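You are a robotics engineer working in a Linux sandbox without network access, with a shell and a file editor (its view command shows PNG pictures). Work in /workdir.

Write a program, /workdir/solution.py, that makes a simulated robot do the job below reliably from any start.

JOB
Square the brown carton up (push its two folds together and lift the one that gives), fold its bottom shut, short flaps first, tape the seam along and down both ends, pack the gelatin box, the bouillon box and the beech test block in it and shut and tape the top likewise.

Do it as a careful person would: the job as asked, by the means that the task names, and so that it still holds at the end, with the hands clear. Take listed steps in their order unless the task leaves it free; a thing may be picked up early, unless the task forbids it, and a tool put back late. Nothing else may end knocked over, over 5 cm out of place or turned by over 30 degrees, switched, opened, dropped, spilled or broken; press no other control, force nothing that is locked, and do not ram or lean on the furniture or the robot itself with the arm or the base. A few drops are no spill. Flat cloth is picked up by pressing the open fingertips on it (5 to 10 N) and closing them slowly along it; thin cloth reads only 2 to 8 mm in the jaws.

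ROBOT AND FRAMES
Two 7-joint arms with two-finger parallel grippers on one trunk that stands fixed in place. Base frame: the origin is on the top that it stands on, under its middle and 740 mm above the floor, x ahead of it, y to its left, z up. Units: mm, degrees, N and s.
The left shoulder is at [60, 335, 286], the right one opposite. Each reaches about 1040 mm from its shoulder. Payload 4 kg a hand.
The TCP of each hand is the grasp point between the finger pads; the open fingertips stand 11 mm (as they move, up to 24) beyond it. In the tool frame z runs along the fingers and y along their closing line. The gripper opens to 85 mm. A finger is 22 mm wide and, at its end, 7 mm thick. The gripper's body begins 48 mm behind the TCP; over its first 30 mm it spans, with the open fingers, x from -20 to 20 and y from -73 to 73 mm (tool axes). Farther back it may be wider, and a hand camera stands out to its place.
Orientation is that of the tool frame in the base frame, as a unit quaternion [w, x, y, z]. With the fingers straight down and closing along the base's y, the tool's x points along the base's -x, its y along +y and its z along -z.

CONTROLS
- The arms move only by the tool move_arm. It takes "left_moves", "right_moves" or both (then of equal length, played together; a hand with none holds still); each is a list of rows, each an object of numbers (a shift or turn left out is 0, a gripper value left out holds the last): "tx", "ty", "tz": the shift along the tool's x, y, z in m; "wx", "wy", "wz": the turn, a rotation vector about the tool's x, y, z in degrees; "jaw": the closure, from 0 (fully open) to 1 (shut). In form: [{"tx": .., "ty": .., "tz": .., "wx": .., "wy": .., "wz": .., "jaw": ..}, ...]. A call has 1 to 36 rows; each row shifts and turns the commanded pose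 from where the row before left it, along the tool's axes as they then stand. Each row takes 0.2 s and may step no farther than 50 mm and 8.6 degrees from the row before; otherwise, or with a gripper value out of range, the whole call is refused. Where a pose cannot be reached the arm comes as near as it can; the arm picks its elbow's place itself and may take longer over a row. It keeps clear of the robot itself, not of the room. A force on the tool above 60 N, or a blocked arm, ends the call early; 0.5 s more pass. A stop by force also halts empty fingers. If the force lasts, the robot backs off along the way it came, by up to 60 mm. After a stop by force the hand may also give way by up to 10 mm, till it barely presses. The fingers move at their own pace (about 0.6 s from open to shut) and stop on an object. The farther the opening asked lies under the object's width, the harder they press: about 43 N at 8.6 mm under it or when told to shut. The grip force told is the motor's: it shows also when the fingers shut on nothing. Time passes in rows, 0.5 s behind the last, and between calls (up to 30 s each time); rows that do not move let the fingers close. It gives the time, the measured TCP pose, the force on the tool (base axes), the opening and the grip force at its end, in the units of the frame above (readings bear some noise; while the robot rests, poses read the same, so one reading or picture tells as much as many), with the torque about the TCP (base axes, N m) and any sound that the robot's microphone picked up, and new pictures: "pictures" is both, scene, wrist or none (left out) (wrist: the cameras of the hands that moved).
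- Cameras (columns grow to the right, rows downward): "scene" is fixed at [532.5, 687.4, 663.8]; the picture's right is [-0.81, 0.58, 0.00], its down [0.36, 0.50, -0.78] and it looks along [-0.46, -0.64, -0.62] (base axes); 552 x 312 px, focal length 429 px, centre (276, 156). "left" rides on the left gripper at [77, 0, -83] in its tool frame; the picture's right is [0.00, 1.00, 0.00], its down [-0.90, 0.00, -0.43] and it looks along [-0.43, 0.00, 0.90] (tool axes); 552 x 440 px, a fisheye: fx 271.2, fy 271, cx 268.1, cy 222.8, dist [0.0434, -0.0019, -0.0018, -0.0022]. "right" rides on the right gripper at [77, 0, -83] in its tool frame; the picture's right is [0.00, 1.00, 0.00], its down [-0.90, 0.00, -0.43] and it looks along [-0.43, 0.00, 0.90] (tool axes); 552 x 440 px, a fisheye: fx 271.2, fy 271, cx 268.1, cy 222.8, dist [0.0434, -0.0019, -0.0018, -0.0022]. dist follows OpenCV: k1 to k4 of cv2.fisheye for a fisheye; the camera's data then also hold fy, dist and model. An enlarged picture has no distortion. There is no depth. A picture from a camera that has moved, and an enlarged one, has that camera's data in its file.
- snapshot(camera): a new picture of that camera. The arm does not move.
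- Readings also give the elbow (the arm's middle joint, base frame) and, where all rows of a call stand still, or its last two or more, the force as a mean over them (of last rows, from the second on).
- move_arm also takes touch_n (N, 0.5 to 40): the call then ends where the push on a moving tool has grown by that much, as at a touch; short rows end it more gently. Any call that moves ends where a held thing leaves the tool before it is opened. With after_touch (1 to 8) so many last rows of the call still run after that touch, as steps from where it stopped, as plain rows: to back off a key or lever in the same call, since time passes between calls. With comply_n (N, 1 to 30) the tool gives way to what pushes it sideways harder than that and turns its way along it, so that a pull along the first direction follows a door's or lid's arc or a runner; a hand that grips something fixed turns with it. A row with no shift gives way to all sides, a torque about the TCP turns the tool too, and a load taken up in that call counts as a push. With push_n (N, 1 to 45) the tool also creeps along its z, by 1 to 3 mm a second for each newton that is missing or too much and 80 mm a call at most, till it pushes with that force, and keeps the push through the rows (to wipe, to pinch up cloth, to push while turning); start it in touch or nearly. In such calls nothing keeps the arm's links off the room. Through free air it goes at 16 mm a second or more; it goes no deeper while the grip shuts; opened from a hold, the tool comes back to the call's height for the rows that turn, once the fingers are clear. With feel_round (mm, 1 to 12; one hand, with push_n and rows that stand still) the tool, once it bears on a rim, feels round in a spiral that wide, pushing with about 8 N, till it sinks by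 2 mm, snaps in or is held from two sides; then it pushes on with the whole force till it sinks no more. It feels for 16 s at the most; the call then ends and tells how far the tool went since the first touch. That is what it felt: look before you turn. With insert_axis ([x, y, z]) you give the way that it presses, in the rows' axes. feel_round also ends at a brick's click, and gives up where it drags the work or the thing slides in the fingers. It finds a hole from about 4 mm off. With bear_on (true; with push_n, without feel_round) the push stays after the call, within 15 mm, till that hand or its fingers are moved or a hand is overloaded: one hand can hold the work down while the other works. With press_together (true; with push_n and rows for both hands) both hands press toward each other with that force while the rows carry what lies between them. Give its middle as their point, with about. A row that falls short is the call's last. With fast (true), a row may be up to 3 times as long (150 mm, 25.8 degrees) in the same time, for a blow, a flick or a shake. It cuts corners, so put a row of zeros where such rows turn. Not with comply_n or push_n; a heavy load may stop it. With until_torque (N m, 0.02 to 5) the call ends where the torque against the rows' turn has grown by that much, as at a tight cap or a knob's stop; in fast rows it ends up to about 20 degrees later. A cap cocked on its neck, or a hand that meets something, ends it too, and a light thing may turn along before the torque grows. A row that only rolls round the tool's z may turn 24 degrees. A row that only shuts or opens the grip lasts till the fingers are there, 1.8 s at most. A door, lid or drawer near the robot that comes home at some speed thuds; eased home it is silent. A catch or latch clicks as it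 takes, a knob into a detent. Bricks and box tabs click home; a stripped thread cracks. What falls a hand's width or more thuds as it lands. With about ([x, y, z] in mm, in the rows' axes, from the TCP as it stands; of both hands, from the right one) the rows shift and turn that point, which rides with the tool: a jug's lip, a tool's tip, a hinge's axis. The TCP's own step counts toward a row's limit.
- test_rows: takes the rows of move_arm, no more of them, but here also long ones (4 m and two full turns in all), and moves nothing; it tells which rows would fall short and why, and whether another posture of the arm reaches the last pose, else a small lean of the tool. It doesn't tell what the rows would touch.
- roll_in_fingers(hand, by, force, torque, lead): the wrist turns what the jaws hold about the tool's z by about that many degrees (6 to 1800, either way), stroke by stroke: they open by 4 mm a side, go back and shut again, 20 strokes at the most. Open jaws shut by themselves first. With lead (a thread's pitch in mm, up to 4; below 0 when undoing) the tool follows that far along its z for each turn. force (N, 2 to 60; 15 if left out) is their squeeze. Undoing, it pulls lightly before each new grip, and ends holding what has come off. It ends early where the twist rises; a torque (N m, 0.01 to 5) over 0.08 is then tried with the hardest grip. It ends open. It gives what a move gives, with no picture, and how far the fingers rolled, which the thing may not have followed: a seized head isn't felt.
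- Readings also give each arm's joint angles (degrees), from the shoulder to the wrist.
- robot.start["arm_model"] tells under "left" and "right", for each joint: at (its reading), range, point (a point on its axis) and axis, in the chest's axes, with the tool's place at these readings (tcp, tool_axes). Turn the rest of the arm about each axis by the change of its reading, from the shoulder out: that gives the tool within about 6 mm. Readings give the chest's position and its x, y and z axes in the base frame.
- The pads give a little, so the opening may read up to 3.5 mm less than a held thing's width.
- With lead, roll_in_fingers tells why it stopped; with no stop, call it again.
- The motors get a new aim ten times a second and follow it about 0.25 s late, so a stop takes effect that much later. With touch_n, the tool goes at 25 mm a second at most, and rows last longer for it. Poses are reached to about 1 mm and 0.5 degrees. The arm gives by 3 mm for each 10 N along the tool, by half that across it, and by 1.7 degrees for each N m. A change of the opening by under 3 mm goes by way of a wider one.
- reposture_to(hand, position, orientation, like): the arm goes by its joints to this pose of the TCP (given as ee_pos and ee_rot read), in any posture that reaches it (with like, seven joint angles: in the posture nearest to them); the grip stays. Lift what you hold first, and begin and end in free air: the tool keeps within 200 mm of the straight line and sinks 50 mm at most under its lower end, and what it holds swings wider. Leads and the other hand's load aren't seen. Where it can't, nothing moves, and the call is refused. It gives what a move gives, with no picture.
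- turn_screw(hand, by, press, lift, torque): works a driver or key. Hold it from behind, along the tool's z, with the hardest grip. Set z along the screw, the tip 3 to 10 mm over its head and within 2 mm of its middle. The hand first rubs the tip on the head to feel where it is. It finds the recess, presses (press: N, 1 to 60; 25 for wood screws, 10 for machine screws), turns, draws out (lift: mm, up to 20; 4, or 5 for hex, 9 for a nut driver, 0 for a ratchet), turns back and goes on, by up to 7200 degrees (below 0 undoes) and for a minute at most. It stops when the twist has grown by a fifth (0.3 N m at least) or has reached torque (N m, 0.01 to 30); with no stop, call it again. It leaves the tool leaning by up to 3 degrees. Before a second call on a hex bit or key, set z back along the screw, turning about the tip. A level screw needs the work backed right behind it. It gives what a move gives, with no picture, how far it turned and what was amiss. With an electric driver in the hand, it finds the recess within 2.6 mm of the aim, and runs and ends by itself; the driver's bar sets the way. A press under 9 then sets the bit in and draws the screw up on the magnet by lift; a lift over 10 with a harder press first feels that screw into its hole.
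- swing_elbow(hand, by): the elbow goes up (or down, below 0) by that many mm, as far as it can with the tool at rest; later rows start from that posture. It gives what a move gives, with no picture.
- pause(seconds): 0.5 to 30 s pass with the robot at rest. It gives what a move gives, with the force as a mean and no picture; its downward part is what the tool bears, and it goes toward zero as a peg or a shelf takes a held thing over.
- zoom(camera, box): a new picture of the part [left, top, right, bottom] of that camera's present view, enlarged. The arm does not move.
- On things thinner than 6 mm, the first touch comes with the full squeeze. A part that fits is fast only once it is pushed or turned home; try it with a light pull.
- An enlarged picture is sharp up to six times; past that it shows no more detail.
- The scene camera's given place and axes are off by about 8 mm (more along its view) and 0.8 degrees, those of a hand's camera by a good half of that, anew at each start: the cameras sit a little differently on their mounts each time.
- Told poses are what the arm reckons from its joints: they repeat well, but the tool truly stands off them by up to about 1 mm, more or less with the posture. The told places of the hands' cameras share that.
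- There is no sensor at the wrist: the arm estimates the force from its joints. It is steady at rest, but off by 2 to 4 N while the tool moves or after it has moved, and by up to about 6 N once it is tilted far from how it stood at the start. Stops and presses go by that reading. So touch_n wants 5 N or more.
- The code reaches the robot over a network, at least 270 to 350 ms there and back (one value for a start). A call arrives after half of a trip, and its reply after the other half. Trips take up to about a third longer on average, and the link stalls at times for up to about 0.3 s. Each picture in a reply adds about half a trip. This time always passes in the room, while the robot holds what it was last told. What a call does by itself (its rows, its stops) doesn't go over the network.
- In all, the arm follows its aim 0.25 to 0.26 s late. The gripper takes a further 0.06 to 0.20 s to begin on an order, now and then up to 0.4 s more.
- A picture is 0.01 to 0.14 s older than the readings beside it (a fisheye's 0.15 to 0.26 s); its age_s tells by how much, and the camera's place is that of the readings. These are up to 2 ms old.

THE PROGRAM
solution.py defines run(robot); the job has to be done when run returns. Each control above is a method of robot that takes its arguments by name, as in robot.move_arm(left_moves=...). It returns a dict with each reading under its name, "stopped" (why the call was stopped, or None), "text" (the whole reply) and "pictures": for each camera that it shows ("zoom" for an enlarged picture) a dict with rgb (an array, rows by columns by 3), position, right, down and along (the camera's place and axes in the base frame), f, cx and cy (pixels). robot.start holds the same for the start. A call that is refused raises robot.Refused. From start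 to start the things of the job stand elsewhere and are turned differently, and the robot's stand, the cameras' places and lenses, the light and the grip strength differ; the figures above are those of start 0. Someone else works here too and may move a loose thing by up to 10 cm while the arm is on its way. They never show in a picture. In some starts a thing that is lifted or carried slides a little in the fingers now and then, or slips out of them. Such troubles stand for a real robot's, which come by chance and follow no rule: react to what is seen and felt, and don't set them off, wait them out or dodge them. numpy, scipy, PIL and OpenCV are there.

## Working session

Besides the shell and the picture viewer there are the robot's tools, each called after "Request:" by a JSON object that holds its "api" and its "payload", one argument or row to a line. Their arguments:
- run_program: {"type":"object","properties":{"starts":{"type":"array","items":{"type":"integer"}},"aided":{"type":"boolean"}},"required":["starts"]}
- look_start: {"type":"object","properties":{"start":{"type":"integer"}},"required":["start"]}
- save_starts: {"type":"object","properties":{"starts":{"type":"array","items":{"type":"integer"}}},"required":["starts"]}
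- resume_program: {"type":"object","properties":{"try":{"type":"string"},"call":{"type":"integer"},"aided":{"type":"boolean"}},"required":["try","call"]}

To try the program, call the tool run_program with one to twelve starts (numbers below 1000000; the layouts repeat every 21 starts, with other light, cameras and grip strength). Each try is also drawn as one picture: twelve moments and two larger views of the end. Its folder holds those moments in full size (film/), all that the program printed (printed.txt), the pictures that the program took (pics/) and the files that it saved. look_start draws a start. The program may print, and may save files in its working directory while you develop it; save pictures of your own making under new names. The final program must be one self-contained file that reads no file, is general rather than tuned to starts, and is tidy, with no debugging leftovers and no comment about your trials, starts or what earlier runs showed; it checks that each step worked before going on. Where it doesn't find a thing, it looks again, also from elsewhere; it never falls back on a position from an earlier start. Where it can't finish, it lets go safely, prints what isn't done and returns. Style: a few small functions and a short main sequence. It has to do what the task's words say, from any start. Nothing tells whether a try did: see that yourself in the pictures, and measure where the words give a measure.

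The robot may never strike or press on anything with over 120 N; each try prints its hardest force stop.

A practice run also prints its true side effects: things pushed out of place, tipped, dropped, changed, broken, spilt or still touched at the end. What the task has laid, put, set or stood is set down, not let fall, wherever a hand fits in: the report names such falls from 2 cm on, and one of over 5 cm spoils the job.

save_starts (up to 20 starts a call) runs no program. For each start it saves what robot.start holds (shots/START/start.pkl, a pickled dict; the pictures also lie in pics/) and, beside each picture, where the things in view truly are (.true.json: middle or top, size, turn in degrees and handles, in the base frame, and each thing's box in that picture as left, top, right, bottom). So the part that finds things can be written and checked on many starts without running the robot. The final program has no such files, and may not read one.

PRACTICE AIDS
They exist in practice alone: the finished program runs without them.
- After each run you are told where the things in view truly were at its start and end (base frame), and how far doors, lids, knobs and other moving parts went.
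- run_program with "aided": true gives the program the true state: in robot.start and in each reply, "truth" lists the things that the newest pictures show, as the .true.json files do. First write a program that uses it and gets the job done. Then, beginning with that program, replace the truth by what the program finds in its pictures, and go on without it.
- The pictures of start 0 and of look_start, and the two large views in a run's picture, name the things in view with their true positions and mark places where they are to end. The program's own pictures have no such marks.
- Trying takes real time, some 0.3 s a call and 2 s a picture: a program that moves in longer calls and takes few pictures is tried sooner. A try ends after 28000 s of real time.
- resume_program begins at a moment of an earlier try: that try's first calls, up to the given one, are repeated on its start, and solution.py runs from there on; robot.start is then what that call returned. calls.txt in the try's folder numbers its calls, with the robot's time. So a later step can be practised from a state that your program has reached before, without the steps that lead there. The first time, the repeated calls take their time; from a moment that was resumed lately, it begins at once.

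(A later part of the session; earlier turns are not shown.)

View /tmp/ends.png

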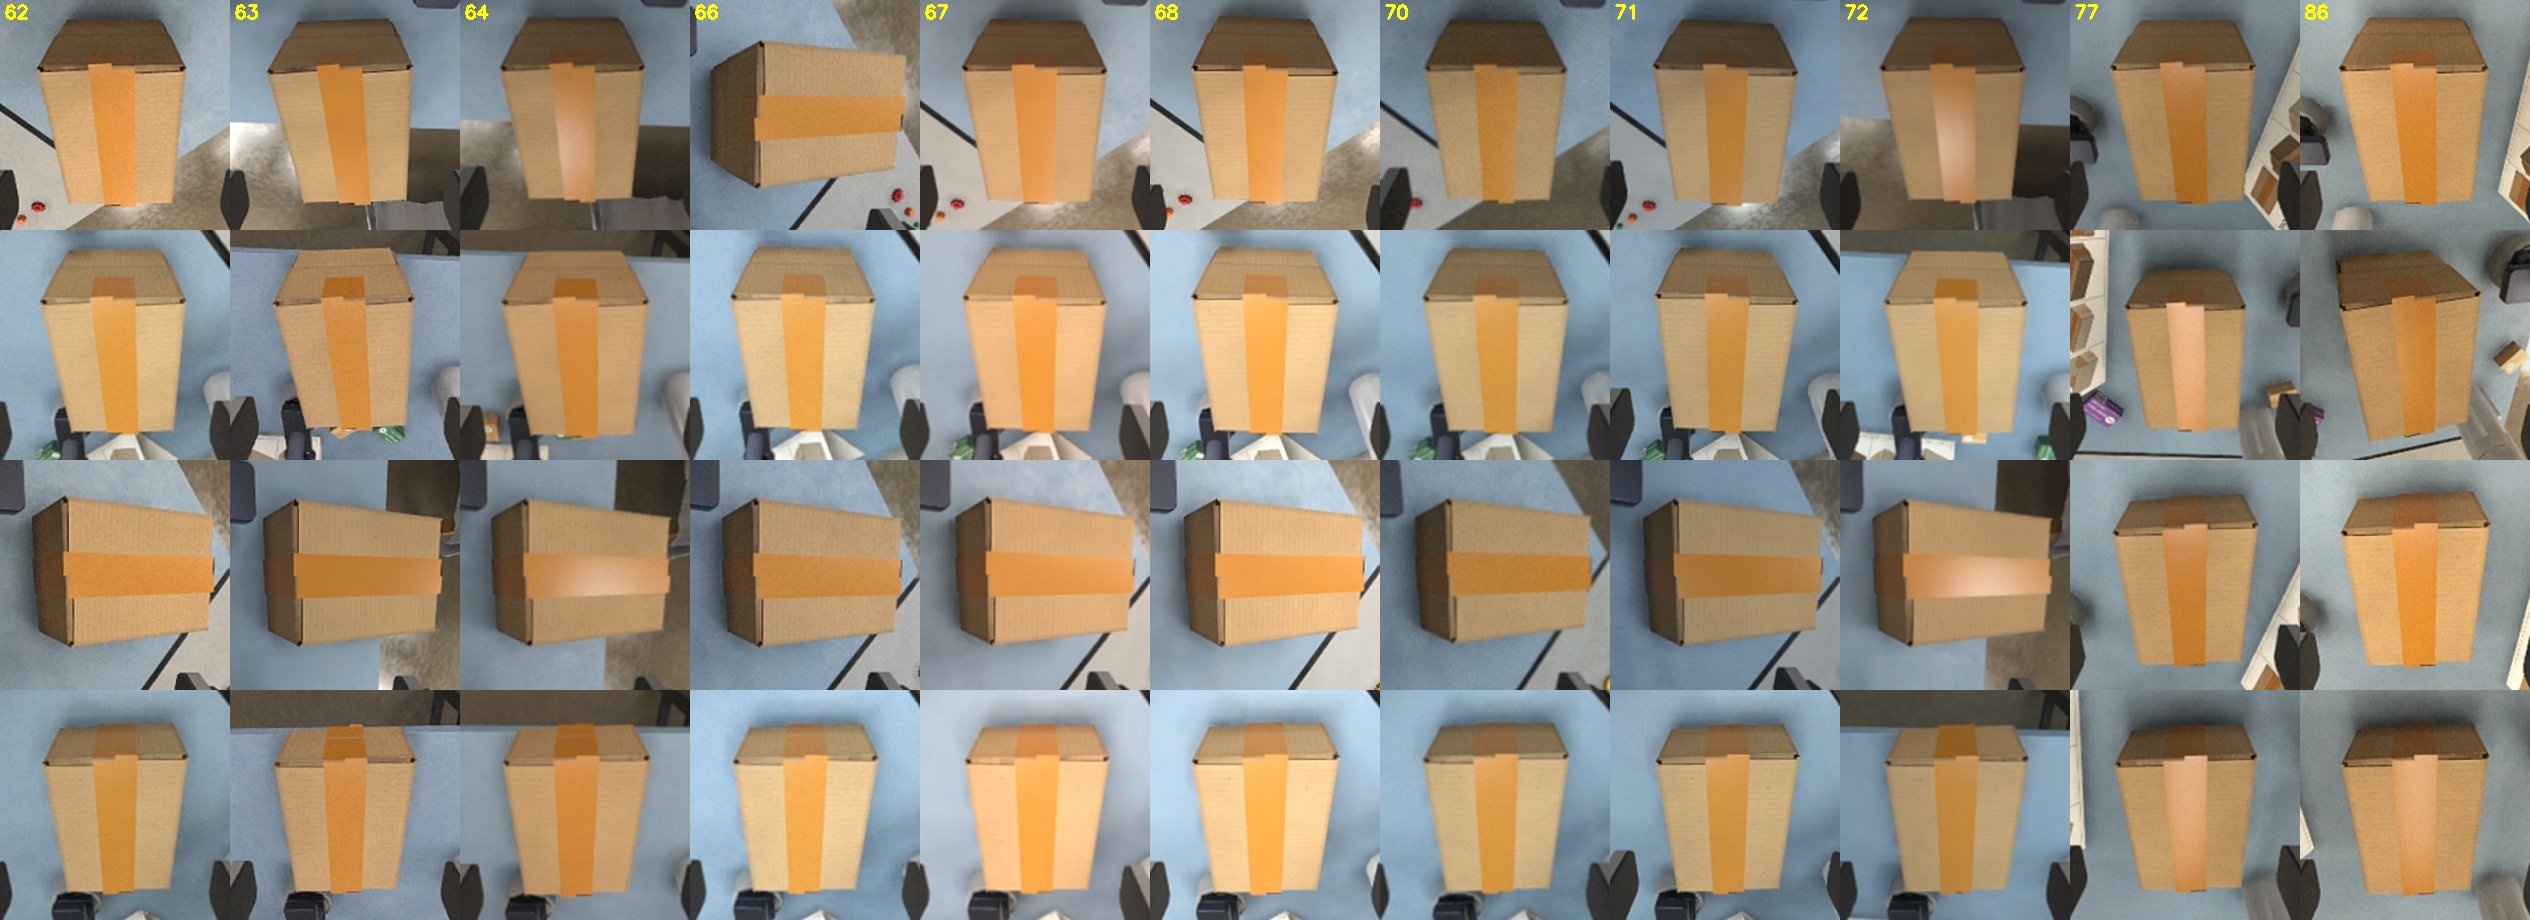

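```bash
cd /workdir; wc -l src/*.py; cat src/a_geometry.py src/b_motion.py
```

```text
   141 src/a_geometry.py
   434 src/b_motion.py
   116 src/c_vision.py
   138 src/d_things.py
   254 src/e_scene.py
   752 src/f_job.py
    79 src/g_main.py
   143 src/z_dev.py
  2057 total
"""Squares up a flat carton, tapes its bottom, packs three things in it and tapes its top.

Lengths are in mm, angles in degrees, forces in N. A pose is a 4 x 4 matrix in the base frame.
"""
import itertools
import re
from contextlib import suppress
from copy import copy
from functools import partial

import cv2
import numpy as np
from scipy.optimize import least_squares
from scipy.spatial.transform import Rotation

X, Y, Z = np.eye(3)
inv, norm = np.linalg.inv, np.linalg.norm
HANDS = ("left", "right")
OTHER = {"left": "right", "right": "left"}
SIDE = {"left": 1, "right": -1}


class Failed(Exception):
    """A step did not work."""


class OutOfReach(Failed):
    """No way was found to do it, so it was not begun."""


# ---------------------------------------------------------------- geometry

def sin(angle):
    return np.sin(np.radians(angle))


def cos(angle):
    return np.cos(np.radians(angle))


def unit(v):
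    return np.asarray(v, float) / norm(v, axis=-1, keepdims=True)


def heading(angle):
    return X * cos(angle) + Y * sin(angle)


def bearing(v):
    return np.degrees(np.arctan2(v[1], v[0]))


def turn(axis, angle):
    return Rotation.from_rotvec(unit(axis) * angle, degrees=True).as_matrix()


def turn_of(R):
    return Rotation.from_matrix(R).as_rotvec(degrees=True)


def pose(p, R=np.eye(3)):
    T = np.eye(4)
    T[:3, :3], T[:3, 3] = R, p
    return T


def lying_at(x, y, yaw):
    return pose([x, y, 0], turn(Z, yaw))


def axes(z, x):
    """The rotation with this z axis whose x axis is nearest to x."""
    y = unit(np.cross(z, x))
    return np.column_stack([np.cross(y, unit(z)), y, unit(z)])


def leaning(out, lean):
    """A hand that points down and has its wrist and its camera leant toward out."""
    return axes(-Z * cos(lean) - out * sin(lean), out)


def shifted(T, by):
    return pose(by) @ T


def carried(T, points):
    """Points, or balls (points with a radius), taken from the frame T to the frame that T is in."""
    moved = points[..., :3] @ T[..., :3, :3].swapaxes(-1, -2) + T[..., None, :3, 3]
    rest = np.broadcast_to(points[..., 3:], moved.shape[:-1] + (points.shape[-1] - 3,))
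    return np.concatenate([moved, rest], -1)


def apart(A, B):
    """Distance and angle between two poses."""
    return norm(A[:3, 3] - B[:3, 3]), norm(turn_of(A[:3, :3].T @ B[:3, :3]))


def near(A, B, distance, angle):
    return np.less(apart(A, B), (distance, angle)).all()


def between(A, B, share):
    R = Rotation.from_rotvec(turn_of(A[:3, :3].T @ B[:3, :3]) * share, degrees=True).as_matrix()
    return pose(A[:3, 3] + (B[:3, 3] - A[:3, 3]) * share, A[:3, :3] @ R)


def subdivided(paths, step, angle):
    """Equally long paths, cut alike into pieces no longer than step and angle."""
    out = [[path[0]] for path in paths]
    for i in range(1, len(paths[0])):
        longest = np.max([apart(path[i - 1], path[i]) for path in paths], 0) / (step, angle)
        n = max(1, int(np.ceil(longest.max() - 1e-6)))
        for path, fine in zip(paths, out):
            fine += [between(path[i - 1], path[i], (k + 1) / n) for k in range(n)]
    return out


def spanning(T, low, high):
    """The box between two corners in the frame T."""
    return T @ pose(np.add(low, high) / 2), np.abs(np.subtract(high, low)) / 2


def within(points, box, margin=0):
    """Which points lie over or under a level box."""
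    T, half = box
    return (np.abs(carried(inv(T), points))[..., :2] < half[:2] + margin).all(-1)


def ball_gap(A, B):
    """The least gap between two sets of balls."""
    a, b = A[..., :3], B[..., :3]
    squares = (a * a).sum(-1)[..., None] + (b * b).sum(-1)[..., None, :] - 2 * a @ b.swapaxes(-1, -2)
    return ((np.sqrt(np.abs(squares)) - B[..., None, :, 3]).min(-1) - A[..., 3]).min(-1)


def box_gap(balls, T, half):
    """The least gap between a set of balls and a box."""
    d = np.abs((balls[..., :3] - T[:3, 3]) @ T[:3, :3]) - half
    return (norm(np.maximum(d, 0), axis=-1) + np.minimum(d.max(-1), 0) - balls[..., 3]).min(-1)


# ---------------------------------------------------------------- arms

FOOT = {h: np.array([[60, 330 * SIDE[h], z, 50.0] for z in range(25, 250, 50)]) for h in HANDS}
MAST = [[(80 - z) / 8 - back, 0, z, 24 if z < 850 else 160]
        for z in range(110, 1100, 40) for back in (0, 45) if z > 7 * back]
TRUNK = np.vstack([[0, 0, 15, 55], [40, 0, 72, 34], [0, 0, 72, 34], [-50, 0, 72, 38], MAST, *FOOT.values()])
GUARD = np.array([[-60, 0, -110, 54.0]])         # the robot keeps this ball at a hand's back off the other arm
FINGERTIPS = np.array([[x, y, 23.7] for x in (11, -11) for y in (5, -5)])


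def hand_balls(opening):
    """Balls that cover a hand, in its tool frame."""
    y, s = opening / 2 + 6, opening / 85
    half = np.array([[0, y, 12 - 13 * s, 11], [0, y + 8, -18 - 13 * s, 17],
                     [0, 42 + 12 * s, -62 - 5 * s, 20], [57, 26, -152, 24]])
    body = [[0, 0, -72, 25], [0, 0, -120, 42], [-40, 0, -100, 22], [80, 0, -100, 20],
            [0, 0, -170, 40], [0, 0, -215, 40], [0, 0, -260, 48]]
    return np.vstack([half, half * [1, -1, 1, 1], body])


def touching(point, R, direction):
    """The tool pose at which the fingertips, coming along direction, just touch point."""
    corners = FINGERTIPS @ R.T
    reach = corners @ direction
    return pose(point - corners[reach > reach.max() - 0.01].mean(0), R)


class Chain:
    """Kinematics of one arm, for many postures at once."""

    def __init__(self, model, chest):
        self.zero = np.array(model["at"])
        self.low, self.high = np.array(model["range"], float).T
        self.low[3] += 10                                       # the robot refuses a straight elbow
        self.points, self.axes = np.array(model["point"]) + chest, unit(model["axis"])
        tool_axes = np.array(model["tool_axes"])
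        self.tool = pose(model["tcp"] + chest, axes(tool_axes[2], tool_axes[0]))
        self.cross = np.array([np.cross(np.eye(3), axis) for axis in self.axes])

    def forward(self, q):
        """Tool poses, joint points and joint axes."""
        angle = (q - self.zero).T[..., None, None]
        cross, points = self.cross[:, None], self.points[:, None, :, None]
        M = np.tile(np.eye(4), (7, len(q), 1, 1))
        M[..., :3, :3] += sin(angle) * cross + (1 - cos(angle)) * (cross @ cross)
        M[..., :3, 3:] = points - M[..., :3, :3] @ points
        M = np.array(list(itertools.accumulate(M, np.matmul)))
        points = (M[..., :3, :3] @ points + M[..., :3, 3:])[..., 0]
        directions = (M[..., :3, :3] @ self.axes[:, None, :, None])[..., 0]
        return M[-1] @ self.tool, points.swapaxes(0, 1), directions.swapaxes(0, 1)

    def solve(self, T, q, rounds):
        """The postures that q settle into for the pose T, and which of them reach it."""
        for _ in range(rounds):
            F, points, directions = self.forward(q)
            twist = np.radians(turn_of(T[:3, :3] @ F[:, :3, :3].swapaxes(1, 2)))
            error = np.hstack([T[:3, 3] - F[:, :3, 3], 200 * twist])
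            size = norm(error, axis=1)
            if size.max() < 0.3:
                break
            J = np.concatenate([np.cross(directions, F[:, None, :3, 3] - points), 200 * directions], 2)
            error *= 120 / np.maximum(size, 120)[:, None]
            change = J @ np.linalg.solve(J.swapaxes(1, 2) @ J + 100 * np.eye(6), error[..., None])
            q = np.clip(q + np.degrees(change[..., 0]), self.low, self.high)
        return q, size < 1

    def follow(self, path, q):
        """The runs of postures (run, step, joint) that follow the whole path from near q."""
        runs = np.zeros((len(q), 0, 7))
        for i, T in enumerate(path):
            q, good = self.solve(T, q, 6 if i else 40)
            q, runs = q[good], np.concatenate([runs, q[:, None]], 1)[good]
            if not len(q):
                break
        return runs

    def balls(self, q, hand):
        """Balls that cover the upper arm (7), the forearm (5) and the hand."""
        T, points, _ = self.forward(q)
        centres = np.concatenate([np.linspace(points[:, 1], points[:, 3], 7, axis=1),
                                  np.linspace(points[:, 3], points[:, 5], 6, axis=1)[:, 1:]], 1)
        radii = np.tile([62, 55, 50, 48, 48, 55, 62, 55, 45, 42, 42, 52], (len(q), 1))
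        return np.concatenate([np.dstack([centres, radii]), carried(T, hand)], 1)


def merit(ease, room):
    return ease + 10 * np.sqrt(np.clip(room, 0, 80)) + 10 * np.minimum(room, 0)


def awkwardness(q):
    """Grows as the elbow sinks and the wrist straightens. The robot tends to swap such a posture for another."""
    return max(0, abs(q[1]) - 30) * np.interp(abs(q[5]), [25, 55], [4, 1])


def route(start, goal, free, low, high, chance):
    """A chain of postures with free straight ways between them, by two random trees. It is empty if they never meet."""
    def grow(tree, target):
        branch = min(tree, key=lambda b: norm(b[-1] - target))
        for q in np.linspace(branch[-1], target, int(np.abs(target - branch[-1]).max() / 20) + 2)[1:]:
            if not free(branch[-1], q):
                break
            branch = branch + [q]
            tree.append(branch)
        return branch

    trees = [[start]], [[goal]]
    for k in range(1500):
        target = start + (goal - start) * chance.rand() + chance.randn(7) * (10 + k / 5)
        one = grow(trees[k % 2], np.clip(target, low, high))
        two = grow(trees[1 - k % 2], one[-1])
        if np.allclose(one[-1], two[-1]):
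            return two + one[::-1] if k % 2 else one + two[::-1]
    return []


def way_out(chain, q, shifts, free):
    """Postures that take the hand through these shifts from where q has it, as far as that is free."""
    T = chain.forward(q[None])[0][0]
    yield q
    for shift in shifts:
        (further,), (reached,) = chain.solve(shifted(T, shift), q[None], 10)
        if not reached or not free(q, further):
            return
        yield (q := further)


def shortened(way, free):
    if len(way) < 3:
        return way
    farthest = next(i for i in range(len(way) - 1, 0, -1) if i == 1 or free(way[0], way[i]))
    return [way[0], *shortened(way[farthest:], free)]


def eased(way, cost, free, chance):
    """The way cut into short stretches, whose ends are then moved one by one to where they cost less."""
    way = [way[0], *(q for a, b in zip(way, way[1:]) for q in np.linspace(a, b, int(np.abs(a - b).max() / 30) + 2)[1:])]
    for i in 30 * list(range(1, len(way) - 1)):
        before, now, after = way[i - 1:i + 2]
        trials = now + chance.randn(60, 7) * np.linspace(0, 8, 60)[:, None]
        order = np.argsort(cost(np.vstack([np.linspace(before, trials, 4), np.linspace(trials, after, 4)])))
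        way[i] = next((q for q in trials[order[:min(order.argmin(), 4)]] if free(before, q) and free(q, after)), now)
    return way


class Arms:
    """Moves the two arms and keeps them clear of the robot, the room and the things."""

    def __init__(self, robot):
        self.robot, self.reply = robot, robot.start
        chest = np.array(robot.start["chest position"])
        self.chain = {h: Chain(robot.start["arm_model"][h], chest) for h in HANDS}
        self.aim = {h: self.at(h) for h in HANDS}
        self.held, self.furniture, self.things, self.bench = {}, [], [], None
        self.dead_ends = {h: [] for h in HANDS}                 # poses at which the robot went no further
        self.chance = np.random.RandomState(0)

    def at(self, h):
        w, *xyz = self.reply[h + "_ee_rot"]
        return pose(self.reply[h + "_ee_pos"], Rotation.from_quat([*xyz, w]).as_matrix())

    def joints(self, h):
        return np.array(self.reply[h + "_joint angles"])

    def opening(self, h):
        return self.reply[h + "_grip_width"]

    def give(self, h):
        """How far the hand is pushed off its aim."""
        return self.at(h)[:3, 3] - self.aim[h][:3, 3]

    def move(self, paths, step=40, angle=8, opening=None, **options):
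        """Takes the hands along their paths together. Returns False if a touch ended the move."""
        hands = list(paths)
        rest = subdivided([[self.aim[h], *np.reshape(paths[h], (-1, 4, 4))] for h in hands], step, angle)
        while len(rest[0]) > 1:
            rest = subdivided([[self.aim[h]] + path[1:] for h, path in zip(hands, rest)], 45, 8.3)
            rows = {h + "_moves": [self.row(A, B, opening) for A, B in zip(path, path[1:37])]
                    for h, path in zip(hands, rest)}
            self.reply = self.robot.move_arm(**rows, **options)
            why = self.reply["stopped"] or ("out of reach" if "out of reach" in self.reply["text"] else "")
            row = re.search(r"in row (\d+)", why)
            done = int(row[1]) - 1 if row else min(36, len(rest[0]) - 1) - bool(why)
            rest = [path[done:] for path in rest]
            for h, path in zip(hands, rest):
                self.aim[h] = self.at(h) if why else path[0]
                if "as was asked" in why:
                    way, got = (T[:3, 3] - path[0][:3, 3] for T in (path[1], self.at(h)))
                    self.aim[h] = between(path[0], path[1], got @ way / (way @ way + 1e-9))
                self.check_hold(h)
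            if "as was asked" in why:
                return False
            if why and "left the tool" not in why:
                self.dead_ends[hands[0]] += [self.aim[hands[0]]] * (len(hands) == 1)
                raise Failed(f"a move ended early ({why})")
        return True

    @staticmethod
    def row(A, B, opening):
        D = inv(A) @ B
        row = dict(zip(("tx", "ty", "tz", "wx", "wy", "wz"), np.r_[D[:3, 3] / 1000, turn_of(D[:3, :3])].tolist()))
        return row if opening is None else {**row, "jaw": float(1 - opening / 85)}

    def feel(self, paths, step=15, force=14, **options):
        """Moves slowly where the way should be free, and gives up at a touch."""
        if not self.move(paths, step, touch_n=force, **options):
            raise Failed("a hand met something on its way")

    def shift(self, hands, by, **options):
        return self.move({h: shifted(self.aim[h], by) for h in hands}, **options)

    def set_opening(self, hands, opening):
        if any(abs(self.opening(h) - opening) > 2 for h in hands):
            self.shift(hands, 0 * Z, opening=opening)

    def close_gently(self, h, width):
        """Closes on a thing without crushing it: near, touching, then firm. Shorter steps would make the fingers open and snap."""
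        for gap in (5, -0.3, -6):
            self.move({h: [self.aim[h]] * 4}, opening=width + gap)

    def grips(self, h):
        return self.opening(h) > 12 and self.reply[h + "_finger_force"] > 2.5

    def check_hold(self, h):
        if h in self.held and not self.grips(h):
            thing, grip = self.held.pop(h)
            T = self.at(h) @ inv(grip)
            thing.pose, thing.fell = lying_at(*T[:2, 3], bearing(T[:3, 0])), True
            raise Failed(f"the {thing.name} left the fingers")

    def body(self, h, opening=None):
        """Balls that cover a hand and what it holds."""
        balls = hand_balls(self.opening(h) if opening is None else opening)
        if h in self.held:
            thing, grip = self.held[h]
            balls = np.vstack([balls, carried(inv(grip), thing.balls())])
        return balls

    def balls(self, h):
        return self.chain[h].balls(self.joints(h)[None], self.body(h))[0]

    def standing(self, but=None):
        """The things that are known to stand on the bench."""
        left_out = [but, *(thing for thing, _ in self.held.values())]
        return [thing for thing in self.things if thing not in left_out and thing.pose is not None]

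    def gap_to_things(self, balls, but):
        return min(box_gap(balls.reshape(-1, 4), *thing.box()) for thing in self.standing(but))

    def room(self, balls):
        return min(ball_gap(balls, TRUNK), *(box_gap(balls, *box) for box in self.furniture))

    def clearance(self, h, q, at_work=False, in_step=False):
        """For each posture, the room to what stands still, from the links to the furniture, and to the other arm.

        A hand at work may touch things, and an arm that moves in step with this one is judged elsewhere.
        """
        balls = self.chain[h].balls(q, self.body(h))
        shy = balls[:, :12] if at_work else balls
        still = [(shy[..., 2] - shy[..., 3]).min(1), ball_gap(balls[:, 3:], TRUNK),
                 ball_gap(balls[:, 11:], balls[:, :4]), ball_gap(balls[:, 12:24], balls[:, 4:9]),
                 *(box_gap(balls[:, 1:], *box) for box in self.furniture),
                 *(box_gap(shy[:, 1:], *thing.box()) for thing in self.standing())]
        kinds = [np.min(still, 0), np.min([box_gap(balls[:, 5:12], *box) for box in self.furniture], 0)]
        return np.column_stack(kinds if in_step else kinds + [ball_gap(balls[:, 3:], self.balls(OTHER[h]))])

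    def swing(self, h, A, B):
        """Poses that lead from A to B round the front of the shoulder."""
        def turned(T, angle):
            return pose(shoulder, turn(Z, angle)) @ shifted(T, -shoulder)

        shoulder = self.chain[h].points[1]
        angle = bearing(B[:3, 3] - shoulder) - bearing(A[:3, 3] - shoulder)
        return [turned(between(A, turned(B, -angle), share), angle * share) for share in np.linspace(0, 1, 9)]

    def over_bench(self, h, A, B):
        """Poses that lead a load from A to B. The way from behind the arm's foot goes between that and the mast."""
        behind = [SIDE[h] * bearing(T[:3, 3] - self.chain[h].points[1]) > 105 for T in (A, B)]
        gate = [pose([x, 165 * SIDE[h], 240], leaning(X, 0)) for x in (-130, 130)]
        return self.swing(h, A, B) if behind[0] == behind[1] else subdivided([[A, *gate[::1 if behind[0] else -1], B]], 60, 15)[0]

    def lead_in(self, h, T):
        """The present posture and, if the arm can swing from it to T, the postures on that way."""
        now, way = self.joints(h), self.over_bench if h in self.held else self.swing
        return [now, *self.chain[h].follow(way(h, self.aim[h], T), now[None]).reshape(-1, 7)]

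    def ways(self, h, path, in_step, count):
        """The better ways of following the path, each as its ease, its room, its first posture and its balls."""
        chain, now, chance = self.chain[h], self.lead_in(h, path[0])[-1], np.random.RandomState(0)
        seeds = np.vstack([now, now + chance.randn(15, 7) * 25, chance.uniform(chain.low, chain.high, (count, 7)) * 0.8])
        runs = chain.follow(path, seeds)
        if not len(runs):
            return []
        play, bend = np.minimum(runs - chain.low, chain.high - runs).min(1), np.abs(runs[..., [1, 5]]).min((1, 2))
        ease = (8 * np.sqrt(np.minimum(play, 30)).sum(1) + np.minimum(bend, 20)
                - (0.6 if h in self.held else 0.12) * np.abs(runs[:, 0] - now).max(1))
        some = runs[:, np.linspace(0, len(path) - 1, min(len(path), 13)).astype(int)]
        room = self.clearance(h, some.reshape(-1, 7), True, in_step).reshape(len(runs), -1).min(1)
        return [(ease[i], room[i], runs[i, 0], chain.balls(some[i], self.body(h))) for i in np.argsort(-merit(ease, room))[:25]]

    def postures(self, paths, least_room=-10, count=300):
        """The best postures from which one arm, or both in step, can follow these paths, or None."""
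        choices, fine = [], subdivided(list(paths.values()), 40, 10)
        for ways in itertools.product(*(self.ways(h, path, len(paths) == 2, count) for h, path in zip(paths, fine))):
            ease, rooms, starts, balls = zip(*ways)
            room = min([*rooms, *(ball_gap(arm[:, :12], other).min() for arm, other in itertools.permutations(balls, 2))])
            if room > least_room:
                choices.append((merit(sum(ease), room), dict(zip(paths, starts))))
        return max(choices, key=lambda choice: choice[0])[1] if choices else None

    def can(self, h, path, least_room=8):
        stretch = norm(np.array(path)[:, :3] @ [0, 0, -310, 1] - self.chain[h].points[1], axis=1)
        hand, guard = (carried(np.array(path), balls).reshape(-1, 4) for balls in (self.body(h), GUARD))
        other = np.vstack([FOOT[OTHER[h]], self.balls(OTHER[h])[:7]])
        return (250 < stretch.min() and stretch.max() < 725 and ball_gap(guard, other) > 0
                and not any(near(T, end, 30, 15) for end in self.dead_ends[h] for T in subdivided([path], 30, 15)[0])
                and self.room(hand) > least_room and self.postures({h: path}, least_room, 60) is not None)

    def best_postures(self, paths):
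        goals = self.postures(paths)
        if goals is None:
            raise OutOfReach(f"out of reach for the {' and the '.join(paths)} arm")
        return goals

    def reach(self, paths, like=None):
        """Takes the hands through free air to the starts of their paths, in the best postures or like those given."""
        like = like or self.best_postures(paths)
        goals = {h: self.chain[h].solve(path[0], like[h][None], 40)[0][0] for h, path in paths.items()}
        order = sorted(paths, key=lambda h: -ball_gap(self.chain[h].balls(goals[h][None], self.body(h))[0], self.balls(OTHER[h])))
        if len(order) == 2 and self.clearance(order[0], goals[order[0]][None], True).min() < 0:
            self.withdraw(order[1])
        for h in order:
            self.travel(h, paths[h][0], goals[h])

    def travel(self, h, T, goal):
        """Goes to the pose T in the posture goal, and plans anew where the robot takes another posture on the way."""
        for _ in range(4):
            way = self.free_way(h, T, goal)
            if all(self.glide(h, a, b, T if np.allclose(b, goal) else None) for a, b in zip(way, way[1:])):
                return
        if not near(self.aim[h], T, 1, 1):
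            raise Failed(f"the {h} arm finds no way")

    def hazard(self, h, q):
        """How much is at stake on ways (step, way, joint) if the held thing falls: from high up, tilted or off the bench."""
        (thing, grip), (bench, half) = self.held[h], self.bench
        T = self.chain[h].forward(q.reshape(-1, 7))[0].reshape(*q.shape[:2], 4, 4) @ inv(grip) @ pose(thing.bounds()[0])
        overhang = (np.abs(inv(bench) @ T)[..., :2, 3] - half[:2]).max(-1)
        harm = 0.6 + T[..., 2, 3] / 800 - T[..., 2, 2] / 2 + np.clip(1 + overhang / 120, 0, 1.2)
        steps = norm(np.diff(T[..., :3, 3], axis=0), axis=-1) + 2 * norm(np.diff(q, axis=0), axis=-1)
        return ((harm[1:] + harm[:-1]) * steps).sum(0)

    def free_way(self, h, T, goal, shyness=1.0):
        """Postures from the present one to the goal, with free straight ways between them, if need be narrow ones."""
        chain, ends = self.chain[h], np.array([self.joints(h), goal])
        end_room = np.minimum(self.clearance(h, ends) - 2, 25)
        low, high = np.minimum(chain.low + 3, ends.min(0)), np.maximum(chain.high - 3, ends.max(0))

        def free(a, b, margin=25):
            q = np.linspace(a, b, int(np.abs(a - b).max() / 3) + 2)
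            from_ends = (end_room + shyness / 2 * np.abs(q[:, None] - ends).max(2, keepdims=True)).min(1)
            wanted = np.minimum(from_ends, shyness * np.array([margin, 55, 55]))
            return np.allclose(q, q.clip(low, high)) and (self.clearance(h, q) > wanted).all()

        def length(way):
            q = np.vstack([np.linspace(a, b, 8) for a, b in zip(way, way[1:])])
            return norm(np.diff(chain.forward(q)[0][:, :3, 3], axis=0), axis=1).sum() + 15 * sum(map(awkwardness, way))

        way = shortened([*self.lead_in(h, T), goal], free)
        if not all(free(a, b, 6 if h in self.held else 25) for a, b in zip(way, way[1:])):
            out, back = (list(way_out(chain, q, np.outer(np.arange(40, 340 - z, 40), Z), free))
                         for q, z in zip(ends, chain.forward(ends)[0][:, 2, 3]))
            routes = (route(out[-1], back[-1], free, low, high, self.chance) for _ in range(8 if h in self.held else 6))
            routes = [shortened(out + way + back[::-1], free) for way in itertools.takewhile(len, routes)]
            if not routes and shyness > 0.3:
                return self.free_way(h, T, goal, shyness / 2)
            if not routes:
                raise Failed(f"the {h} arm finds no free way")
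            way = min(routes, key=length)
        return eased(way, partial(self.hazard, h), free, self.chance) if h in self.held else way

    def glide(self, h, a, b, T=None):
        """Goes from one posture to another in hops, or in rows where the robot refuses them. Returns False if it strays."""
        poses = self.chain[h].forward(np.linspace(a, b, 9))[0]
        p, end = poses[:, :3, 3], poses[-1] if T is None else T
        direct = p[:, 2].min() > p[[0, -1], 2].min() - 30 and norm(p - np.linspace(p[0], p[-1], 9), axis=1).max() < 150
        if not (direct and self.hop(h, end, b)):
            if np.abs(a - b).max() > 10:
                stop = min((a + share * (b - a) for share in (0.5, 0.35, 0.65)), key=lambda q: max(awkwardness(q), 25))
                return self.glide(h, a, stop) and self.glide(h, stop, b, T)
            self.feel({h: end})
        return np.abs(self.joints(h) - b).max() < 25

    def draw_back(self, h, distance):
        """Draws a hand back along its fingers, as far as the arm has room."""
        def free(a, b):
            before, after = self.clearance(h, np.array([a, b]), True)
            return (after > np.minimum(before - 1, 20)).all()

        shifts = np.outer(np.arange(10, distance + 1, 10), -self.aim[h][:3, 2])
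        steps = len(list(way_out(self.chain[h], self.joints(h), shifts, free))) - 1
        self.shift([h], steps * shifts[0], step=10)

    def withdraw(self, h):
        T = pose([350, 420 * SIDE[h], 380], leaning(heading(45 * SIDE[h]), 0))
        if not near(T, self.aim[h], 5, 5):
            self.reach({h: [T]})

    def rest(self, *hands):
        """Takes those of the hands that are empty out of the way and opens them."""
        hands = [h for h in hands if h not in self.held]
        for h in hands:
            self.withdraw(h)
        self.set_opening(hands, 85)

    def hop(self, h, T, q):
        """Goes to a pose and a posture by the joints, and back if it meets something. Returns False if the robot refuses."""
        before = self.aim[h], self.joints(h)
        try:
            why = self.reposture(h, T, q)
        except self.robot.Refused:
            return False
        if why:
            self.reposture(h, *before)
            raise Failed(f"a move ended early ({why})")
        return True

    def reposture(self, h, T, q):
        *xyz, w = Rotation.from_matrix(T[:3, :3]).as_quat().tolist()
        self.reply = self.robot.reposture_to(hand=h, position=T[:3, 3].tolist(), orientation=[w, *xyz], like=q.tolist())
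        self.aim[h] = self.at(h) if self.reply["stopped"] else T
        self.check_hold(h)
        return self.reply["stopped"]
```

```bash
cd /workdir; cat src/g_main.py; cat src/z_dev.py; cat dev/mk.sh
```

```text
# ---------------------------------------------------------------- the job

def steps(scene):
    yield "find the things", Scene.survey
    for item in scene.items:
        yield f"move the {item.name} out of the way", partial(set_aside, item=item)
    yield "bring the carton within reach", drag_into_place
    yield "push the carton open", push_open
    yield "square it up", square_up
    yield "stand it bottom up", stand_on_its_top
    yield "turn it for taping", slide_to_site
    yield "fold the bottom shut", fold_flaps
    yield "tape the bottom", tape_seam
    yield "turn the carton over", turn_upright
    yield "open the top wide", spread_long_flaps
    for item in scene.items:
        yield f"pack the {item.name}", partial(pack, item=item)
    yield "fold the top shut", fold_flaps
    yield "tape the top", tape_seam


def let_go(scene):
    """Draws empty hands back, returns what a hand holds to where it took it, and rests the arms."""
    arms = scene.arms
    for h in HANDS:
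        if h not in arms.held:
            arms.set_opening([h], min(85, arms.opening(h) + 14))
            with suppress(Failed):
                upright = arms.aim[h][2, 2] < -0.9
                arms.draw_back(h, max(70, upright * (250 - arms.aim[h][2, 3])))
    arms.rest(*HANDS)
    for h, (thing, _) in list(arms.held.items()):
        put_down(scene, h, thing.pose)
    arms.rest(*HANDS)


def recover(scene):
    """Lets go, looks where everything is, and puts right what has strayed."""
    let_go(scene)
    if scene.site is None:
        return
    arms, carton = scene.arms, scene.carton
    pictures = [picture for h in HANDS for picture in scene.look_round(h)]
    scene.find(carton, pictures)
    for item in scene.loose_items():
        if carton.stance == "upright" and (not scene.recognise(item, pictures) or carton.surrounds(item)):
            arms.rest(*HANDS)
            centre = carton.pose[:3, 3]
            scene.is_packed(item, scene.picture_from(scene.gun_hand, view(centre + 400 * Z, centre, SIDE[scene.gun_hand] * Y)))
    scene.find_all(pictures)
    for item in scene.loose_items():
        set_aside(scene, item)
    bring_back_to_site(scene)


def attempt(scene, step, tries=7):
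    """Does a step, and begins it anew after a mishap."""
    for k in range(tries):
        try:
            if k:
                recover(scene)
            return step(scene)
        except (Failed, scene.robot.Refused) as mishap:
            if k == tries - 1:
                raise
            print(f"Trying again: {mishap}.")


def run(robot):
    scene = Scene(robot)
    to_do = list(steps(scene))
    try:
        while to_do:
            attempt(scene, to_do[0][1])
            del to_do[0]
    except (Failed, robot.Refused) as mishap:
        print(f"Gave up: {mishap}. Not done: {'; '.join(name for name, _ in to_do)}.")
    with suppress(Failed, robot.Refused):
        let_go(scene)
# ---- development wrapper (never part of the final file)
import pickle, time, glob, traceback, sys
np.set_printoptions(precision=1, suppress=True, linewidth=190)
exec(open('/workdir/dev/config.py').read())
class Spy:
    def __init__(s, robot):
        s.r, s.start, s.n, s.truth, s.fresh, s.Refused = robot, robot.start, 0, {}, set(), robot.Refused
        s.dry = robot.__class__.__name__ == 'Dry'
        s.log = open('/tmp/log.txt' if s.dry else 'log.txt', 'w', buffering=1)
    def say(s, *a): print(*a, file=s.log)
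    def move_arm(s, **kw):
        s.n += 1; r = s.r.move_arm(**kw)
        extra = [re.sub(r"out of reach, approached as far as the arm can|; the commanded pose is now the measured one", "", l)[:160] for l in r['text'].split('\n') if l and not l.startswith(('left_', 'right_', 'chest', 'clock', 'pictures')) and 'joints allow' not in l]
        s.say(f"  #{s.n} t={r['clock']:.0f}", *[f"{h[0]}{np.array(r[h+'_ee_pos'])} F{np.round(r[h+'_ft_force']).astype(int)} w={r[h+'_grip_width']}/{r[h+'_finger_force']:.0f}" for h in HANDS if h + '_moves' in kw], *extra)
        if not s.dry and WATCH and any(f.name in WATCH for f in traceback.extract_stack()):
            cam = s.r.start['pictures'].get('scene') or s.__dict__.setdefault('cam', None) or s.r.snapshot(camera='scene')['pictures']['scene']; s.cam = cam
            d = s.focus() - cam['position']; u, v = (cam['f'] * (d @ cam[k]) / (d @ cam['along']) + cam[c] for k, c in (('right', 'cx'), ('down', 'cy')))
            u, v = np.clip(u, 50, 500), np.clip(v, 36, 275); s.r.zoom(camera='scene', box=[int(u - 48), int(v - 34), int(u + 48), int(v + 34)])
            for h in WATCH_HANDS: s.r.snapshot(camera=h)
        return r
    def reposture_to(s, **kw):
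        try: r = s.r.reposture_to(**kw)
        except s.Refused as e: s.say('  REFUSED', kw['hand'], np.round(kw['position']), np.round(kw['like']), e); raise
        s.n += 1; h = kw['hand']; q = np.array(r[h + '_joint angles'])
        s.say(f"  #{s.n} t={r['clock']:.0f} hop {h[0]}{np.round(r[h+'_ee_pos']).astype(int)} q={q.round().astype(int)} off={np.abs(q-kw['like']).max():.0f}", r['stopped'] or '', *[np.round(kw['like'])] * bool(np.abs(q-kw['like']).max() > 10))
        sc = s.__dict__.get('scene')
        if sc and h in sc.arms.held and not r['stopped']:
            kind = ('gun' if sc.carton.taped_as == 'upright' else '') if sc.arms.held[h][0] is sc.gun else 'item' * (sc.step > 12)
            if kind in DROP and np.random.rand() < DROP[kind]:
                del DROP[kind]; s.say('SIMULATED DROP', kind, 'tilt', np.degrees(np.arccos((sc.arms.chain[h].forward(q[None])[0][0] @ inv(sc.arms.held[h][1]))[2, 2] * .99999)).round())
                r = s.move_arm(**{h + '_moves': [dict(jaw=1 - (r[h + '_grip_width'] + 16) / 85)] * 4})
        return r
    def snapshot(s, camera):
        s.n += 1; r = s.r.snapshot(camera=camera)
        for t in r.get('truth') or []: s.truth[t['name'].replace('brown carton', 'c').strip()] = dict(t, n=s.n)
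        return r
def true_state(spy, thing, since):
    t = {k: v for k, v in spy.truth.items() if v['n'] >= since}
    if isinstance(thing, Item) and thing.name in t:
        v = t[thing.name]; yaw = v["yaw"] + 90 * (thing.form[0] < thing.form[1])
        if thing.pose is not None: yaw += 180 * (heading(yaw) @ thing.pose[:3, 0] < 0)
        return lying_at(*v['centre'][:2], yaw), thing.form
    if isinstance(thing, Gun) and 'red tape gun' in t:
        v = t['red tape gun']; thing.fell and spy.say('TRUE GUN', v); return lying_at(*v['centre'][:2], v['yaw']) @ pose([-89.2, -18.4, 0]), thing.form
    if isinstance(thing, Carton) and 'c' in t:
        A = spy.truth; v = t['c']; c = np.array(v['centre'], float)
        walls = sorted([(A[k]['n'], 180 - A[k]['now'] if 'back' in k else A[k]['now']) for k in A if k.endswith('wall')])
        a = walls[-1][1] if walls else thing.form[0]
        if thing.stance == 'lying': return lying_at(*c[:2], v['yaw']) @ pose(75 * cos(a) * X), np.array([a, 0, 0])
        end = 'top' if thing.stance == 'upright' else 'bottom'; sg = 1 if end == 'top' else -1
        flaps = [np.mean([A[k]['now'] for k in (f'c {w} {end} flap' for w in ws) if k in t] or [thing.form[i + 1]]) for i, ws in enumerate((('left', 'right'), ('front', 'back')))]
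        T = lying_at(*c[:2], v['yaw']); sg = np.sign((inv(T) @ thing.pose)[1, 3])
        T = T @ pose([75 * cos(a), sg * (75 * sin(a) + 2), 0])
        return T @ lying_at(0, 0, 180 * (T[:3, 0] @ thing.pose[:3, 0] < 0)), np.array([a if sg > 0 else 180 - a, *flaps])
class DevScene(Scene):
    def picture(s, h, masked=True):
        if s.robot.dry: return None
        shot = s.robot.snapshot(camera=h)['pictures'][h]; balls = np.vstack([TRUNK, *map(s.arms.balls, HANDS)])[:999 * masked]
        p = Picture(shot, balls).correct(*s.calibration[h]); p.n = s.robot.n
        pickle.dump((h, {k: v for k, v in shot.items()}, balls), open(f'shot{p.n:03d}.pkl', 'wb'))
        return p
    def core_in_hand(s, h):
        return inv(s.arms.held[h][1]) @ s.gun.core if s.robot.dry else Scene.core_in_hand(s, h)
    def grip_on_gun(s, h):
        before = s.arms.held[h][1]
        if s.robot.dry: return before
        g = Scene.grip_on_gun(s, h); D = before @ inv(g); t = s.robot.truth.get('red tape gun', {})
        s.robot.say('GRIP roller moved', (D @ Gun.ROLLER - Gun.ROLLER)[:3, 3], 'tip', turn_of(D[:3, :3])[1].round(1),
                    'true centre', carried(g @ inv(s.arms.at(h)), np.array([t['centre']], float))[0] if t.get('n') == s.robot.n else '')
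        return g
    def is_packed(s, item, p):
        ok = Scene.is_packed(s, item, p); s.robot.say("PACKED", item.name, p.n, ok); return ok
    def recognise(s, thing, pictures):
        if s.robot.dry: return True
        before = thing.pose, thing.form.copy(); t0 = time.process_time()
        ok = Scene.recognise(s, thing, pictures); seen = thing.pose, thing.form
        if before[0] is not None: thing.pose, thing.form = before
        true = true_state(s.robot, thing, min(p.n for p in pictures)); thing.pose, thing.form = seen
        msg = f"see {thing.name} {[p.n for p in pictures]} ok={ok} q={np.round(s.quality,2).tolist()} {time.process_time()-t0:.1f}s"
        if ok: msg += f" at {thing.pose[:2,3]} {bearing(thing.pose[:3,0]):.1f} {thing.form}"
        if true and ok: D = inv(true[0]) @ thing.pose; msg += f" ERR {D[:2,3]} {bearing(D[:3,0]):.1f} true form {true[1]}"
        s.robot.say(msg)
        s.cases.append(dict(name=thing.name, stance=getattr(thing, 'stance', None), before=before, true=true, shots=[p.n for p in pictures], step=s.step))
        if USE_TRUTH and true: thing.pose, thing.form = true; return True
        if USE_TRUTH and before[0] is not None: thing.pose, thing.form = before; return True
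        return ok
_print = print
def print(*a, **k):
    if a and str(a[0]).startswith('Trying again'): SPY[0].say('MISHAP', a[0][14:], *[f.name for f in traceback.extract_tb(sys.exc_info()[2])][1:])
    _print(*a, **k)
SPY = [None]
def zoom_at(robot, camera, point, half):
    r = robot.snapshot(camera=camera); cam = r['pictures'][camera]; d = point - cam['position']
    x, y, z = (d @ cam[k] for k in ('right', 'down', 'along')); rho = np.hypot(x, y)
    k = cam['f'] / z if camera == 'scene' else cam['f'] * np.arctan2(rho, z) * (1 + 0.04 * np.arctan2(rho, z) ** 2) / rho
    u, v = np.clip(k * x + cam['cx'], half, 551 - half), np.clip(k * y + cam['cy'], half, cam['rgb'].shape[0] - 1 - half)
    robot.zoom(camera=camera, box=[int(u - half), int(v - half * 0.8), int(u + half), int(v + half * 0.8)])
    return {t['name']: t for t in r.get('truth') or []}
def state_of(scene):
    a = scene.arms
    return dict(n=scene.robot.n, reply={k: v for k, v in a.reply.items() if k not in ('pictures', 'truth')}, aim=a.aim, furniture=a.furniture, truth=scene.robot.truth,
                things=[(t.pose, t.form, getattr(t, 'stance', None), t in a.things) for t in [scene.carton, scene.gun, *scene.items]],
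                start={k: v for k, v in scene.robot.start.items() if k not in ('pictures', 'truth')},
                scene={k: getattr(scene, k) for k in ('calibration', 'bench', 'open_bench', 'site', 'gun_hand')})
def restore(spy, st):
    spy.start, spy.n, spy.truth = st['start'], st['n'], st['truth']; scene = DevScene(spy); a = scene.arms
    a.reply, a.aim, a.furniture = st['reply'], dict(st['aim']), st['furniture']; scene.__dict__.update(st['scene'])
    for t, (T, form, stance, there) in zip(list(a.things), st['things']):
        t.pose, t.form = T, form if len(form) == len(t.form) else t.form
        if stance: t.stance = stance
        if not there: a.things.remove(t)
    scene.gun.home, a.bench = scene.gun.pose, scene.bench
    scene.flat_place = lying_at(215, 0, 90) if scene.gun_hand == 'left' else lying_at(230, 0, -90)
    return scene
def run(robot, resume=None, stop=None):
    resume, stop = resume or RESUME, stop or STOP
    spy = SPY[0] = Spy(robot); k0 = 0; t0 = time.time()
    if resume:
        k0 = resume[1]; scene = restore(spy, pickle.load(open(glob.glob(f'/workdir/runs/{resume[0]}')[0] + f'/state{k0:02d}.pkl', 'rb')))
    else: scene = DevScene(spy)
    spy.scene = scene; scene.cases = []; spy.focus = lambda: next(((scene.arms.at(h) @ inv(g) @ (Gun.ROLLER if t is scene.gun else np.eye(4)))[:3, 3] for h, (t, g) in scene.arms.held.items()), scene.carton.box()[0][:3, 3])
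    if EXP:
        scene.arms.reply = robot.start; scene.arms.aim = {h: scene.arms.at(h) for h in HANDS}; scene.step = k0
        g = dict(globals(), scene=scene, spy=spy, robot=robot, arms=scene.arms, carton=scene.carton)
        try: exec(open(f'/workdir/dev/{EXP}.py').read(), g)
        except Exception: spy.say(traceback.format_exc(limit=-4)); print('EXP FAILED')
        return
    for k, (name, step) in enumerate([*steps(scene), ('end', None)]):
        if k < k0: continue
        if not spy.dry: pickle.dump(state_of(scene), open(f'state{k:02d}.pkl', 'wb'))
        if k >= stop or not step: break
        scene.step = k; spy.say(f"STEP {k} {name}: call {spy.n} clock {scene.arms.reply['clock']:.0f} real {time.time()-t0:.0f}")
        try: attempt(scene, step, 1 if spy.dry else RETRY or 1)
        except Exception as e:
            spy.say(traceback.format_exc(limit=-4)); print('FAILED', k, name, repr(e)[:200]); break
        finally:
            if not spy.dry: pickle.dump(scene.cases, open('cases.pkl', 'wb'))
    if not spy.dry:
        with suppress(Failed, robot.Refused): let_go(scene)
    print('reached', k, 'call', spy.n, 'clock', round(scene.arms.reply['clock']), 'real', round(time.time() - t0))
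_is_taped = is_taped
def is_taped(carton, p, end):
    ok = _is_taped(carton, p, end); SPY[0].say('TAPED', end, p.n, ok); pickle.dump((carton.pose, carton.stance, end), open(f'taped{p.n}.pkl', 'wb')); return ok or not STRICT
#!/bin/bash
# mk.sh 'RESUME=..;STOP=..'  -> development build
cd /workdir; echo "STRICT=True; DROP={}; EXP=None; RESUME=None; STOP=99; USE_TRUTH=True; RETRY=False; WATCH=(); WATCH_HANDS=(); $1" > dev/config.py; cat src/*.py | sed -e "/^exec(open('.workdir.dev.config.py/{r dev/config.py" -e 'd}' > solution.py; python3 -m py_compile solution.py
```

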